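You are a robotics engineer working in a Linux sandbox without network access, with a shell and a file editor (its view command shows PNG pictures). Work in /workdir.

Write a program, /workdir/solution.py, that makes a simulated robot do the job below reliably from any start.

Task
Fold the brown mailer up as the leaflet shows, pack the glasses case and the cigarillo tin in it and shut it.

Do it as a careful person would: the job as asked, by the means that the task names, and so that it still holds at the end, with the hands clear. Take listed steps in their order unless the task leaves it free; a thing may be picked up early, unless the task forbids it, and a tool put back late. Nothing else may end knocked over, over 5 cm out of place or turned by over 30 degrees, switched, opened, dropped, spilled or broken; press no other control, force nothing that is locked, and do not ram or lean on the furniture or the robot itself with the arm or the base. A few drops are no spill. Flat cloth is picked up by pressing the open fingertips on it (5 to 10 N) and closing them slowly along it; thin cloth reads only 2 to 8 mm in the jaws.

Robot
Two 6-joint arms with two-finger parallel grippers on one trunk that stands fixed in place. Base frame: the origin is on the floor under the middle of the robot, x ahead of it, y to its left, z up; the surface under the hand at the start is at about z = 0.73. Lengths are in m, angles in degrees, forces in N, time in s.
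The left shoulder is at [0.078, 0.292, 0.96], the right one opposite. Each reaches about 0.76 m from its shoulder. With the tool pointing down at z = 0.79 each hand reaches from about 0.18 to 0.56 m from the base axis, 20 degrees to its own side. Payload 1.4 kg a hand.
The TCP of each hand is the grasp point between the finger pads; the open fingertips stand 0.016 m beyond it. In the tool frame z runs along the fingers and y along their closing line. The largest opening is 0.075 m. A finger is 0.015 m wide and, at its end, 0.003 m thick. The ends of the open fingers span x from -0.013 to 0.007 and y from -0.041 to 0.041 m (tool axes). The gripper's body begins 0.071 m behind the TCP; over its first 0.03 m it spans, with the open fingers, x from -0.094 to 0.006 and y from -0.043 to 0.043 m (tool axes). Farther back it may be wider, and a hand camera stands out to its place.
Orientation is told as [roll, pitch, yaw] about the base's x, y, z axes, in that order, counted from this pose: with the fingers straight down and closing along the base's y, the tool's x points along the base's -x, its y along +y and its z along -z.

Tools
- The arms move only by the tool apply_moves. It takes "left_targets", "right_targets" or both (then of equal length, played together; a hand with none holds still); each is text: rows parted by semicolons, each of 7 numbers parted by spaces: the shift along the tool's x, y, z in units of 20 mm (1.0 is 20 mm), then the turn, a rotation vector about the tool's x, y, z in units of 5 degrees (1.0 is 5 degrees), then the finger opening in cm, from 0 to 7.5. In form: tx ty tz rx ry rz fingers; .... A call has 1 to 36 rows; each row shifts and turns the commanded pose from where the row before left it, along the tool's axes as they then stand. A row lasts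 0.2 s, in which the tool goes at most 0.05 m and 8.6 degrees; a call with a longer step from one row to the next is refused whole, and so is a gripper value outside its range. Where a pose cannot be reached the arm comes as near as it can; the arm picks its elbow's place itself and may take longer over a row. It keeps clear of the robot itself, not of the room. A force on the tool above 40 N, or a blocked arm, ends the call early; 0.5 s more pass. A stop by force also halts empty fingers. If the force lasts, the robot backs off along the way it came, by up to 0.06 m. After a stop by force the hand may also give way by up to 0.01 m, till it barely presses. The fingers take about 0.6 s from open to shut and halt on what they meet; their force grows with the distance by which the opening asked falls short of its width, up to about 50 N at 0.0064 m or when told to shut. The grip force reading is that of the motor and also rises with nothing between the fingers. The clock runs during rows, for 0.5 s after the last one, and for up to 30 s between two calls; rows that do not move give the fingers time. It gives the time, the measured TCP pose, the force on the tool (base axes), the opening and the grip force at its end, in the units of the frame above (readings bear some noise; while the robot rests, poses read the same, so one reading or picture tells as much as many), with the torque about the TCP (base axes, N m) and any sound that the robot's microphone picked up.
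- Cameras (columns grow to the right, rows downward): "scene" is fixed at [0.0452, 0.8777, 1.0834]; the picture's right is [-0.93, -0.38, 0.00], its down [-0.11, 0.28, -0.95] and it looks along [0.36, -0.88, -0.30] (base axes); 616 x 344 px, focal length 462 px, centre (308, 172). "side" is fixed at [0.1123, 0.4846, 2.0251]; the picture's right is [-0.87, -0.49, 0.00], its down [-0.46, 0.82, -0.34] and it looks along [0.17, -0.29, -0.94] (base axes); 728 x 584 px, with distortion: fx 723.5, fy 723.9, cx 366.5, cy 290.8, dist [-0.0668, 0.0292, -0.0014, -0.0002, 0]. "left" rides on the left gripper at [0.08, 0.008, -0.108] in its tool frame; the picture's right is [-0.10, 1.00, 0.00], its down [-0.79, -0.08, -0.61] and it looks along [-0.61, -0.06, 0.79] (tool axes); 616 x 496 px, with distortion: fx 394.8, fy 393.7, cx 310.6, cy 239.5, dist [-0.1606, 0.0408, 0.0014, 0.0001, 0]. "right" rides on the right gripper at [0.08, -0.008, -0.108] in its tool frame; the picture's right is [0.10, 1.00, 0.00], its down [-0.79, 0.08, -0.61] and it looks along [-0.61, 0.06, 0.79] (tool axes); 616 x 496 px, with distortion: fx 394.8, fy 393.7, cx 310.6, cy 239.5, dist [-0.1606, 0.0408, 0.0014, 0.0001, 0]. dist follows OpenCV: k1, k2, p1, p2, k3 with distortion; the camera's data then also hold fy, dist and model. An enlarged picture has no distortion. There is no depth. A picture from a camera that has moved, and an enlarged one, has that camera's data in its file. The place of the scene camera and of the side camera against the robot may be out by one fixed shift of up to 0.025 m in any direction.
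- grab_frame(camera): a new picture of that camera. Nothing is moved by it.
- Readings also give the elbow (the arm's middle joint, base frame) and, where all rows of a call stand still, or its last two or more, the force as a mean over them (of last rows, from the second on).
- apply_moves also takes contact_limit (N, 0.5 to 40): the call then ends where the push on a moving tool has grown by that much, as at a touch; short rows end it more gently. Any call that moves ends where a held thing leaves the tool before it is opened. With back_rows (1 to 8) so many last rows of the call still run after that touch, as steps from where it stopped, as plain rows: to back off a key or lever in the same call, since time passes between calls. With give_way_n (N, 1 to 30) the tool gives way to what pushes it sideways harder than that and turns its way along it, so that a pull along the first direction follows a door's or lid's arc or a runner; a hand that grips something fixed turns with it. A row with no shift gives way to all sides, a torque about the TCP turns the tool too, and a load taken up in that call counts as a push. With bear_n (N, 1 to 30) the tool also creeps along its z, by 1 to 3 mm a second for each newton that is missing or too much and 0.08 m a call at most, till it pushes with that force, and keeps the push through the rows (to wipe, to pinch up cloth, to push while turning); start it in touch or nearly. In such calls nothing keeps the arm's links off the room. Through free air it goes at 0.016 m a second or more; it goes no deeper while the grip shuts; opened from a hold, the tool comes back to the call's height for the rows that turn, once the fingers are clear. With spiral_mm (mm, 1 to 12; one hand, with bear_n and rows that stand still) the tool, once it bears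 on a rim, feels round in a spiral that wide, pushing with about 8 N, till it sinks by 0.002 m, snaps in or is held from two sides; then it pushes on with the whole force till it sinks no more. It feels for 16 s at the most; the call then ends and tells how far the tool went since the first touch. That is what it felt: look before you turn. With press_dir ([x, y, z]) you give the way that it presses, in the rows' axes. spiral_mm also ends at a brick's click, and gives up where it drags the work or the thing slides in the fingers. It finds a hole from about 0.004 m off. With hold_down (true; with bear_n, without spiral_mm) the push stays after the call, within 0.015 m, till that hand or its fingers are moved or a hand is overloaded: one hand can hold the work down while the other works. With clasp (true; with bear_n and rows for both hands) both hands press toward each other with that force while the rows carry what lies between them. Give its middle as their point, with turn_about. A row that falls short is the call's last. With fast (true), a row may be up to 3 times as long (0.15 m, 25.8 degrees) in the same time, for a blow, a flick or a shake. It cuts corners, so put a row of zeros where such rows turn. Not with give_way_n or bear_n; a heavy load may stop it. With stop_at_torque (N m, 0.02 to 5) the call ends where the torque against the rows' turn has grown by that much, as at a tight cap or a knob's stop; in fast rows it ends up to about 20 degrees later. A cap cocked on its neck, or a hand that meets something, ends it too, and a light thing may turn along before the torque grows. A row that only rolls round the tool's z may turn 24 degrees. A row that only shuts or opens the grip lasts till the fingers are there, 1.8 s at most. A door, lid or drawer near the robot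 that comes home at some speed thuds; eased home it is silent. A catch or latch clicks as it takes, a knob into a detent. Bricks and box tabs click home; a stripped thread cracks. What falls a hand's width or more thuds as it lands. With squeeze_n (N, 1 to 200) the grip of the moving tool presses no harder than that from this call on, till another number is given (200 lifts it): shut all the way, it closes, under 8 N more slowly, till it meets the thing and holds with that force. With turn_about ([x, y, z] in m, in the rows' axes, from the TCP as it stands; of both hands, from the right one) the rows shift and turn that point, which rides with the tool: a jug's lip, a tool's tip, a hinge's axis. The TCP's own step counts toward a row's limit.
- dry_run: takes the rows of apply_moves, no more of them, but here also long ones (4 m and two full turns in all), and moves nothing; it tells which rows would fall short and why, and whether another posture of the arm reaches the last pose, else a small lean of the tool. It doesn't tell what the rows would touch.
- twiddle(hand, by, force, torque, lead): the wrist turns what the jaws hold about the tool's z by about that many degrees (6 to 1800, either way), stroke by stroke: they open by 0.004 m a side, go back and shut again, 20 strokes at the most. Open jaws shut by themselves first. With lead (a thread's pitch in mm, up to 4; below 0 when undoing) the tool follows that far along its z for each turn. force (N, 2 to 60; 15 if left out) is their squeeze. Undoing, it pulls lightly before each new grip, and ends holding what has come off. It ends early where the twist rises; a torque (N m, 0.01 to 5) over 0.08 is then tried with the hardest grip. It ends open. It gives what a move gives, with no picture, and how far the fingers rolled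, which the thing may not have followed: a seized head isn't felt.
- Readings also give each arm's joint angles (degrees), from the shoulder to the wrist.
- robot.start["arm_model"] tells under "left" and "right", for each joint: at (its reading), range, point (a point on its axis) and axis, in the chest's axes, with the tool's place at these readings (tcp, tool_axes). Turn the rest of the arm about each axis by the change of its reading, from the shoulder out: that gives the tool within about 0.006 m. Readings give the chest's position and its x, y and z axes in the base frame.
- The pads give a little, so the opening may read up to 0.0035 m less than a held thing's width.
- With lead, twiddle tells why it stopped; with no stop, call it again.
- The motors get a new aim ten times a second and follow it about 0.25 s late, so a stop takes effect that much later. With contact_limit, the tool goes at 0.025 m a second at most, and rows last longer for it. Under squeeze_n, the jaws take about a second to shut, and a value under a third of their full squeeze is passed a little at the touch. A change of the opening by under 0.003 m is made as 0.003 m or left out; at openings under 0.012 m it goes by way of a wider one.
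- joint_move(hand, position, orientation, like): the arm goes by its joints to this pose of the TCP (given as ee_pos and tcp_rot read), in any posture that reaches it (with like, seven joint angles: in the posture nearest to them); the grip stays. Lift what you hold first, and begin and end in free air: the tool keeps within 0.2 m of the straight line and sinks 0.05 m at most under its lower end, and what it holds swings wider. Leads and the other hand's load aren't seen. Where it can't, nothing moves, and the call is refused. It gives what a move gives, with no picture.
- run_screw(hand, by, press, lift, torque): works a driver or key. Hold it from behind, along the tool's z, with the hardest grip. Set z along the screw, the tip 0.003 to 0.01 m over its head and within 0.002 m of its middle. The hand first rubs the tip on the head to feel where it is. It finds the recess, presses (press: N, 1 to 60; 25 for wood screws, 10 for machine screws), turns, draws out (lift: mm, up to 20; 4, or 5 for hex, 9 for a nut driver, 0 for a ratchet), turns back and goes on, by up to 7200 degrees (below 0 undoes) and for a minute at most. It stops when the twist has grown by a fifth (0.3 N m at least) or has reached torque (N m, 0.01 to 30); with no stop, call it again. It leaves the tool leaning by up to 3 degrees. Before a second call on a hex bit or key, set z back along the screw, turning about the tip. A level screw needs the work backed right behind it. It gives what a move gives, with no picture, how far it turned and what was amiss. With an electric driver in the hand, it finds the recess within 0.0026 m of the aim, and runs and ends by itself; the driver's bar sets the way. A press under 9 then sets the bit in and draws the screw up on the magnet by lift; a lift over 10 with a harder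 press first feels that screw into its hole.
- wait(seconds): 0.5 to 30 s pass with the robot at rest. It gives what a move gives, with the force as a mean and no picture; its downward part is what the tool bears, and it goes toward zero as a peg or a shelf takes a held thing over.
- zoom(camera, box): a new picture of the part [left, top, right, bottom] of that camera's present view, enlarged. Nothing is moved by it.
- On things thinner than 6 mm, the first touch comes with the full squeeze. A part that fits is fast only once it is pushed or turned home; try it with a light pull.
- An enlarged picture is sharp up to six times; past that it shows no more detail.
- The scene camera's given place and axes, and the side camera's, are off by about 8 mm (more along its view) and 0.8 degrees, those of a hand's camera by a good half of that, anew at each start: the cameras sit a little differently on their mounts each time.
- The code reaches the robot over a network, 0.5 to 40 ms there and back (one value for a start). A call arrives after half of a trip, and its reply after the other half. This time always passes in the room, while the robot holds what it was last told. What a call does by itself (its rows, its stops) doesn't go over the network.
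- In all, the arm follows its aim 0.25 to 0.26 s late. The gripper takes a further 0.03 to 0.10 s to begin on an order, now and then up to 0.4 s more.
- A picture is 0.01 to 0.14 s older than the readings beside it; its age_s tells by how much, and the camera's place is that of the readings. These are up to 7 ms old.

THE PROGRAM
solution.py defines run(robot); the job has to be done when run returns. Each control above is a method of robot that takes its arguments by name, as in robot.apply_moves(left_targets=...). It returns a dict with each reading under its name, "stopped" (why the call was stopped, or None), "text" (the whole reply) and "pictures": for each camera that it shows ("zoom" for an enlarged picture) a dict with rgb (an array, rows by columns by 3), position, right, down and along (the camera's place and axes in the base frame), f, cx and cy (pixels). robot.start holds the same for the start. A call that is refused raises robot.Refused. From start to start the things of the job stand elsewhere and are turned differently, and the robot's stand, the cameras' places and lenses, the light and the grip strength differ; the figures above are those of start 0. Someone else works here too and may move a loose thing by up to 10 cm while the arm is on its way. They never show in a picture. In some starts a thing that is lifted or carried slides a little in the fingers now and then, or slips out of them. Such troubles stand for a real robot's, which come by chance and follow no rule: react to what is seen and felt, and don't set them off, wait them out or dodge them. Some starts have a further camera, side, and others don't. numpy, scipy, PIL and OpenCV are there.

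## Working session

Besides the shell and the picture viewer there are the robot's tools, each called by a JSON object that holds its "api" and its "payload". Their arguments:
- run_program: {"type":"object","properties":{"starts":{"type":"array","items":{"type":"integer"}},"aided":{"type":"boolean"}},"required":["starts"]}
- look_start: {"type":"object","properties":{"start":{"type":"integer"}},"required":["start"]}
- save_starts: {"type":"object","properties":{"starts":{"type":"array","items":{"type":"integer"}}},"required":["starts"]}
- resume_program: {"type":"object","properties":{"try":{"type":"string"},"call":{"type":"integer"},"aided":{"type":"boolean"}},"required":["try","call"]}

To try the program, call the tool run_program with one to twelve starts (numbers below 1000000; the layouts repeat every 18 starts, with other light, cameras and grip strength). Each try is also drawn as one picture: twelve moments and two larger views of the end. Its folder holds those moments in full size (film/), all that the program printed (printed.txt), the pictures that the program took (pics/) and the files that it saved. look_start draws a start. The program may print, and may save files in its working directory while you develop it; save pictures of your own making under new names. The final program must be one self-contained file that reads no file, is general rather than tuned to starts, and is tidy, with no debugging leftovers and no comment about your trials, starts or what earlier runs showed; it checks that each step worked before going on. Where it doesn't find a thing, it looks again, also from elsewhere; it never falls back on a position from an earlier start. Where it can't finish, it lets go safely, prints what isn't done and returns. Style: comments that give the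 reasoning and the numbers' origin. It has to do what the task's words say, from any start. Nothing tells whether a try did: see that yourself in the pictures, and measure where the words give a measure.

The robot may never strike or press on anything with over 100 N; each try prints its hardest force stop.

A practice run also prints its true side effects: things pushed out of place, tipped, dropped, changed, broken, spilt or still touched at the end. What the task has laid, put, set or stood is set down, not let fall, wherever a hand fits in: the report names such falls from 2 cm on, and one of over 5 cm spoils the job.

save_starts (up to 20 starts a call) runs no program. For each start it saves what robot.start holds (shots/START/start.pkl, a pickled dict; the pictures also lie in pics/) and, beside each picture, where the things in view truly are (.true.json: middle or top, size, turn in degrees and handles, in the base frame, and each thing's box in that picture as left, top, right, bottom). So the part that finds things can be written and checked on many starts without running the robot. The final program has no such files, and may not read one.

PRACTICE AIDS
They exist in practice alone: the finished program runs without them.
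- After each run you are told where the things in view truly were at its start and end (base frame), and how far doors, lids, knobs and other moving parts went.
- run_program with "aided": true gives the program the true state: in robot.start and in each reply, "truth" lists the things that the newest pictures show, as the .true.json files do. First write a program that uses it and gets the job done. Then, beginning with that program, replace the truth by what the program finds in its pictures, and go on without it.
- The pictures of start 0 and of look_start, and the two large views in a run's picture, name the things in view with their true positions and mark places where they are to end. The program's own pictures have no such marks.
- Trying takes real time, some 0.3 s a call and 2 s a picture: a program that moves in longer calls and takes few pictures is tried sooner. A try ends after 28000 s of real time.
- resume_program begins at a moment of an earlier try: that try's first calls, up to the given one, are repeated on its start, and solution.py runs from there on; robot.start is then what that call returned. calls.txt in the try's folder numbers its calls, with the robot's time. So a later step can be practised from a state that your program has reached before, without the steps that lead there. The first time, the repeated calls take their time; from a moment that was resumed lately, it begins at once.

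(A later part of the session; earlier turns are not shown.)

```bash
cd /workdir && wc -l dev/*.py | tail -30
```

```text
   342 dev/arm.py
    98 dev/base.py
    71 dev/body.py
   142 dev/dbg.py
   388 dev/est.py
    34 dev/feas.py
   311 dev/job.py
    85 dev/loc.py
    29 dev/looks.py
    16 dev/off.py
    14 dev/pic.py
    25 dev/rec.py
    17 dev/sheet.py
   198 dev/sim.py
   658 dev/steps.py
    16 dev/sum.py
    10 dev/t2.py
    25 dev/t7.py
     7 dev/t8.py
     5 dev/tab.py
   190 dev/vis.py
  2681 total
```

```bash
cd /workdir && cat runs/064_start73/log.txt | grep -v "travel\|lift_off" | cut -c1-200 | head -150
```

```text
-- 0 find the mailer #0
  2.0 #1 survey:1169 |  box 310 297 28 t0 case 345 -119 748 156 t0  tin 265 -83 747 156 t0 | l [-64 231 294] e[0 1 -1] g0 F[1 0 2] r [-63 -221 297] e[2 -1 2] g0 F[1 1 2]
  3.8 #4 survey:1169 |  | l [-143 230 224] e[-3 0 0] g0 F[0 0 1] r [-141 -221 222] e[-1 -1 -2] g0 F[1 -1 1]
  9.1 #8 calibrate:1186 |  | l [62 204 234] e[-4 6 0] g75 F[-3 -1 -2] r [-317 -562 232] e[-3 1 -2] g75 F[-1 2 -1]
 11.2 #9 calibrate:1194 |  | l [60 102 133] e[0 2 -1] g75 F[1 1 2]
 14.3 #11 calibrate:1194 |  | l [34 119 83] e[-2 -1 -2] g75 F[2 0 0]
 18.3 #13 calibrate:1194 |  | l [63 59 84] e[0 0 -1] g75 F[-2 0 0]
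 20.6 #15 calibrate:1199 |  | l [61 196 233] e[-1 0 -1] g75 F[-3 -2 -2]
 25.3 #17 calibrate:1194 |  | r [69 -95 135] e[-1 0 -4] g75 F[-5 -3 -2]
 28.5 #19 calibrate:1194 |  | r [40 -115 84] e[-2 -2 -7] g75 F[3 2 -2]
 32.8 #21 calibrate:1194 |  | r [70 -54 88] e[-1 -2 -4] g75 F[-3 -1 1]
 37.5 #23 calibrate:1199 |  | r [-318 -565 232] e[-1 1 -2] g75 F[0 3 -1]
 37.5 #24 attempt:2036 CALIB m0.92 box [-2.1  0.7  0.3]  
arms [-0.1 -0.3  0.4  2.4  0.3  0.5] [ 0.   0.4  0.1 -2.9  0.6  1.4] [-2.5  2.1 -3.4] [ 2.2  1.5 -6.8] {'glasses case': array([ 341.6, -115.6,   66.2]), 'cigarillo tin': array([263. , -80.7,  66.4])}
-- 1 fold the left back ear #24
   hold right [ 33. -21.   6.] [ 21. -43. -15.]
 43.9 #28 hold:1285 0.5s LOOK m0.91 box [-1.9  1.3  0.4]  
 46.9 #29 hold:1294 |  | r [40 -15 10] e[8 5 4] g0 F[-1 -1 17]
   option (88, 0, 10, 3)
 51.3 #31 raise_edge:1437 |  | l [84 117 12] e[-4 -1 -1] g75 F[0 0 1]
 51.3 #34 raise_edge:1438 0.4s LOOK m0.92 box [-2.2  1.7  0.3]  
 52.5 #35 raise_edge:1440 |  | l [85 117 10] e[-3 -1 -2] g75 F[-1 1 1]
 55.0 #38 raise_edge:1442 |  | l [93 118 5] e[5 0 0] g75 F[1 1 6]
 56.2 #39 raise_edge:1445 |  | l [92 116 4] e[4 4 0] g75 F[2 7 5]
 59.1 #40 raise_edge:1446 | bearL=49 | l [91 92 47] e[3 -1 0] g75 F[0 5 4] r [28 9 8] e[-5 30 3] g0 F[0 0 16]
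 60.6 #41 raise_edge:1447 | bearL=20 | l [91 119 39] e[3 -2 1] g75 F[0 -1 1] r [38 -8 7] e[5 14 2] g0 F[1 0 16]
 60.6 #44 raise_edge:1448 1.0s LOOK m0.93 box [-2.2  1.9  0.4]  
 65.5 #45 raise_edge:1454 |  | r [36 -11 10] e[3 10 5] g0 F[-1 -1 18]
 66.4 #46 crease_flat:1499 |  | l [87 142 28] e[-1 2 -1] g30 F[-2 -2 1]
 67.5 #47 crease_flat:1499 | bearL=14 | l [85 141 8] e[-3 1 -1] g30 F[-1 0 1]
 76.0 #49 crease_flat:1499 | bearL=152 | l [85 40 25] e[-3 -4 -2] g30 F[1 1 1] r [37 -8 9] e[5 14 3] g0 F[0 0 17]
 78.4 #50 crease_flat:1501 | bearL=86 | l [88 83 84] e[0 -2 -2] g30 F[0 0 -2] r [39 -8 10] e[6 13 5] g0 F[-2 -1 17]
 78.4 #53 crease_flat:1502 1.1s LOOK m0.91 box [-1.8  1.3  0.4]  
-- 2 slide the mailer within reach #53
   place [350. 260.   8.]
   best (0, 90)
 90.2 #59 drag:1383 0.4s LOOK m0.95 box [-1.8  1.1  0.4]  
 91.9 #60 drag:1384 |  | l [87 96 26] e[-5 1 -2] g40 F[0 -1 1]
 93.5 #61 drag:1385 | bearL=90 box 310 298 29 t0 | l [88 96 24] e[-4 1 -3] g2 F[-2 0 3]
 96.6 #62 slide:1365 |  box 354 259 7 t0 | l [137 1 24] e[-1 -2 -3] g2 F[-3 0 1]
 97.9 #63 let_go:1248 | bearL=86 | l [91 96 26] e[-1 -2 -2] g40 F[-2 -1 0]
   best 0.05
 99.7 #64 let_go:1255 |  | l [90 95 97] e[-2 -2 -3] g40 F[-1 0 -1]
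 99.7 #67 drag:1389 0.4s LOOK m0.94 box [-1.9  1.8  0.7]  
-- 3 fold the right back ear #67
   hold left [34. 20.  4.] [-20.  -9.   3.]
103.2 #71 hold:1285 0.4s LOOK m0.93 box [-1.8  1.4  0.7]  
106.2 #72 hold:1294 |  | l [30 21 1] e[-4 0 -2] g0 F[0 1 19]
   option (88, 36, 25, 3)
111.8 #74 raise_edge:1437 |  | r [89 -119 11] e[-2 -1 -4] g75 F[0 0 0]
111.8 #77 raise_edge:1438 0.4s LOOK m0.90 box [-1.6  1.3  0.8]  
113.0 #78 raise_edge:1440 |  | r [92 -120 9] e[0 -2 -6] g75 F[-3 -5 0]
116.3 #82 raise_edge:1442 |  | r [88 -117 10] e[-3 2 3] g75 F[-2 -4 6]
117.4 #83 raise_edge:1445 |  | r [87 -111 9] e[-4 1 -1] g75 F[-5 -9 4]
120.4 #84 raise_edge:1446 | bearR=31 | r [88 -104 36] e[-3 -11 -15] g75 F[-3 -9 2] l [32 21 2] e[-2 1 -2] g0 F[1 4 19]
121.9 #85 raise_edge:1447 | bearR=10 | r [88 -128 30] e[-3 -7 -10] g75 F[4 4 -2] l [32 21 2] e[-2 1 -2] g0 F[0 2 20]
121.9 #88 raise_edge:1448 1.2s LOOK m0.91 box [-1.6  0.9  0.8]  
124.6 #89 crease_flat:1499 |  | r [88 -147 26] e[-3 -2 -7] g30 F[3 3 -1]
125.8 #90 crease_flat:1499 |  | r [87 -147 13] e[-4 -2 0] g30 F[-4 -3 9]
134.3 #92 crease_flat:1499 | bearR=161 box 354 259 8 t0 | r [91 -44 28] e[-1 2 -4] g30 F[-3 -5 2] l [31 21 2] e[-2 0 -2] g0 F[1 2 18]
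136.6 #93 crease_flat:1501 | bearR=91 | r [94 -88 89] e[3 0 -3] g30 F[0 0 -2] l [31 21 2] e[-2 1 -2] g0 F[0 0 18]
136.6 #96 crease_flat:1502 1.1s LOOK m0.92 box [-1.6  1.1 -0.2]  
-- 4 raise the front wall #96
   place [350. 270.  -6.]
   best (0, 90)
148.7 #102 drag:1383 0.4s LOOK m0.94 box [-1.4  1.1 -0.2]  
150.4 #103 drag:1384 |  | l [88 96 25] e[-4 1 -2] g40 F[0 1 1]
151.8 #104 drag:1385 | bearL=90 box 354 260 8 t0 | l [91 96 25] e[-1 1 -3] g2 F[0 1 3]
154.1 #105 slide:1365 | bearL=92 box 351 277 -6 t0 | l [110 89 25] e[0 9 -3] g2 F[-2 0 1]
155.4 #106 let_go:1248 | bearL=86 | l [92 92 25] e[-2 4 -2] g40 F[-3 -1 1]
   best 0.05
157.2 #107 let_go:1255 |  | l [91 90 96] e[-3 3 -4] g40 F[1 0 -2]
157.2 #110 drag:1389 0.4s LOOK m0.94 box [-0.6  1.3  0.4]  
157.2 #110 TROUBLE there is no room for both arms
158.8 #111 let_go:1248 |  | l [90 89 96] e[-3 3 -4] g40 F[2 1 -1]
   best 0.04
159.9 #112 let_go:1255 |  | l [91 89 139] e[-2 3 -1] g40 F[0 0 -2]
159.9 #115 recover:2019 2.8s LOOK m0.95 box [-0.6  1.3  0.4]  
   place [355. 270.  -6.]
   best (0, 90)
168.0 #120 drag:1383 0.4s LOOK m0.93 box [-0.4  1.6  0.5]  
169.8 #121 drag:1384 |  | l [88 98 25] e[-4 3 -3] g40 F[0 -1 0]
171.1 #122 drag:1385 | bearL=91 box 352 282 -6 t0 | l [90 99 24] e[-2 4 -3] g2 F[0 -1 4]
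172.6 #123 slide:1365 |  box 357 271 -6 t0 | l [97 87 24] e[-1 1 -4] g2 F[-4 1 2]
174.1 #124 let_go:1248 | bearL=86 box 358 271 -6 t0 | l [91 94 25] e[-2 0 -2] g40 F[-4 0 1]
   best 0.05
175.9 #125 let_go:1255 |  | l [90 94 95] e[-3 0 -5] g40 F[1 1 -2]
175.9 #128 drag:1389 0.4s LOOK m0.94 box [-0.8  1.   0.1]  
175.9 #128 TROUBLE there is no room for both arms
177.5 #129 let_go:1248 |  | l [88 93 96] e[-2 1 -4] g40 F[1 1 -1]
   best 0.04
178.7 #130 let_go:1255 |  | l [91 94 140] e[1 1 0] g40 F[0 0 -1]
178.7 #133 recover:2019 2.9s LOOK m0.95 box [-0.7  1.   0.1]  
   place [355. 270.  -6.]
   best (0, 90)
187.0 #138 drag:1383 0.4s LOOK m0.94 box [-0.5  1.2  0.1]  
188.7 #139 drag:1384 |  | l [88 96 25] e[-4 1 -3] g40 F[1 -1 0]
190.0 #140 drag:1385 | bearL=91 box 359 272 -6 t0 | l [90 96 24] e[-2 1 -3] g2 F[1 0 3]
191.6 #141 slide:1365 |  | l [90 95 24] e[0 3 -3] g2 F[1 1 2]
192.9 #142 let_go:1248 | bearL=86 | l [90 94 23] e[-3 2 -5] g40 F[1 1 -1]
   best 0.05
194.6 #143 let_go:1255 |  | l [89 93 95] e[-3 1 -5] g40 F[0 -1 -1]
194.6 #146 drag:1389 0.4s LOOK m0.94 box [-1.2  1.4  0.3]  
194.6 #146 TROUBLE there is no room for both arms
196.3 #147 let_go:1248 |  | l [88 93 98] e[-2 2 -2] g40 F[1 0 0]
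   best 0.04
197.4 #148 let_go:1255 |  | l [89 92 140] e[-1 1 0] g40 F[-1 0 -1]
197.4 #151 recover:2019 2.8s LOOK m0.94 box [-1.2  1.3  0.3] bearR-3 
   place [350. 270.  -6.]
   best (0, 90)
205.6 #156 drag:1383 0.4s LOOK m0.93 box [-1.   1.5  0.3] bearR-3 
207.3 #157 drag:1384 |  | l [88 96 25] e[-4 1 -3] g40 F[0 0 1]
208.8 #158 drag:1385 | bearL=91 box 359 274 -6 t0 | l [89 96 25] e[-3 1 -3] g2 F[0 0 3]
210.4 #159 slide:1365 |  box 351 272 -6 t0 | l [82 92 24] e[-3 2 -3] g2 F[4 1 1]
211.7 #160 let_go:1248 | bearL=86 | l [91 95 24] e[-3 1 -3] g40 F[1 1 -1]
   best 0.05
213.4 #161 let_go:1255 |  | l [91 94 95] e[-4 1 -5] g40 F[0 1 -2]
213.4 #164 drag:1389 0.4s LOOK m0.94 box [-0.9  1.2  0.1]  
   hold right [28.  3.  6.] [  0. -45.  90.]
222.7 #169 hold:1285 0.4s LOOK m0.94 box [-0.9  1.4  0.1]  
225.7 #170 hold:1294 |  box 351 273 -6 t0 | r [24 3 8] e[-4 0 2] g0 F[-1 -5 20]
   option (26, 30, 7, 5)
232.9 #172 raise_edge:1437 |  | l [-102 17 14] e[-6 -5 -1] g75 F[0 0 0]
232.9 #175 raise_edge:1438 0.4s LOOK m0.88 box [-1.   1.2  0.1] bearR-3 
234.1 #176 raise_edge:1440 |  | l [-97 21 13] e[-1 -1 -2] g75 F[0 -1 1]
238.2 #181 raise_edge:1442 |  | l [-99 22 7] e[-3 0 0] g75 F[-1 2 9]
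239.3 #182 raise_edge:1445 |  | l [-88 23 8] e[2 1 1] g75 F[-6 1 4]
245.4 #183 raise_edge:1446 | front=40 | l [-73 20 53] e[-7 -2 -7] g75 F[-11 0 2] r [25 0 5] e[-3 -2 -1] g0 F[4 -5 24]
247.7 #184 raise_edge:1447 | front=16 | l [-101 21 46] e[-2 -1 -2] g75 F[1 0 2] r [27 1 7] e[-2 -1 1] g0 F[0 -5 21]
247.7 #187 raise_edge:1448 1.2s LOOK m0.88 box [-1.1  1.6 -0.1]  
251.4 #190 crease_flat:1499 |  | l [-112 18 32] e[0 0 0] g50 F[-1 0 0]
Not done: raise the front wall (left hand out of reach, approached as far as the arm can: row 2 (row 2: the arm would meet the robot's body; short by 0.004 m and 0.0 degrees)).
252.5 #191 let_go:1248 |  | l [-111 18 33] e[0 0 0] g50 F[0 0 1]
   best 0.04
254.2 #192 let_go:1255 |  | l [-115 39 99] e[0 0 -1] g50 F[0 -1 -1]
255.6 #193 let_go:1248 |  box 352 273 -6 t0 | r [26 2 6] e[3 6 8] g30 F[1 1 0]
   best 0.04
257.5 #194 let_go:1255 |  box 351 271 -6 t0 | r [27 -34 93] e[3 -2 -7] g30 F[0 0 -3]
END 269 s
```

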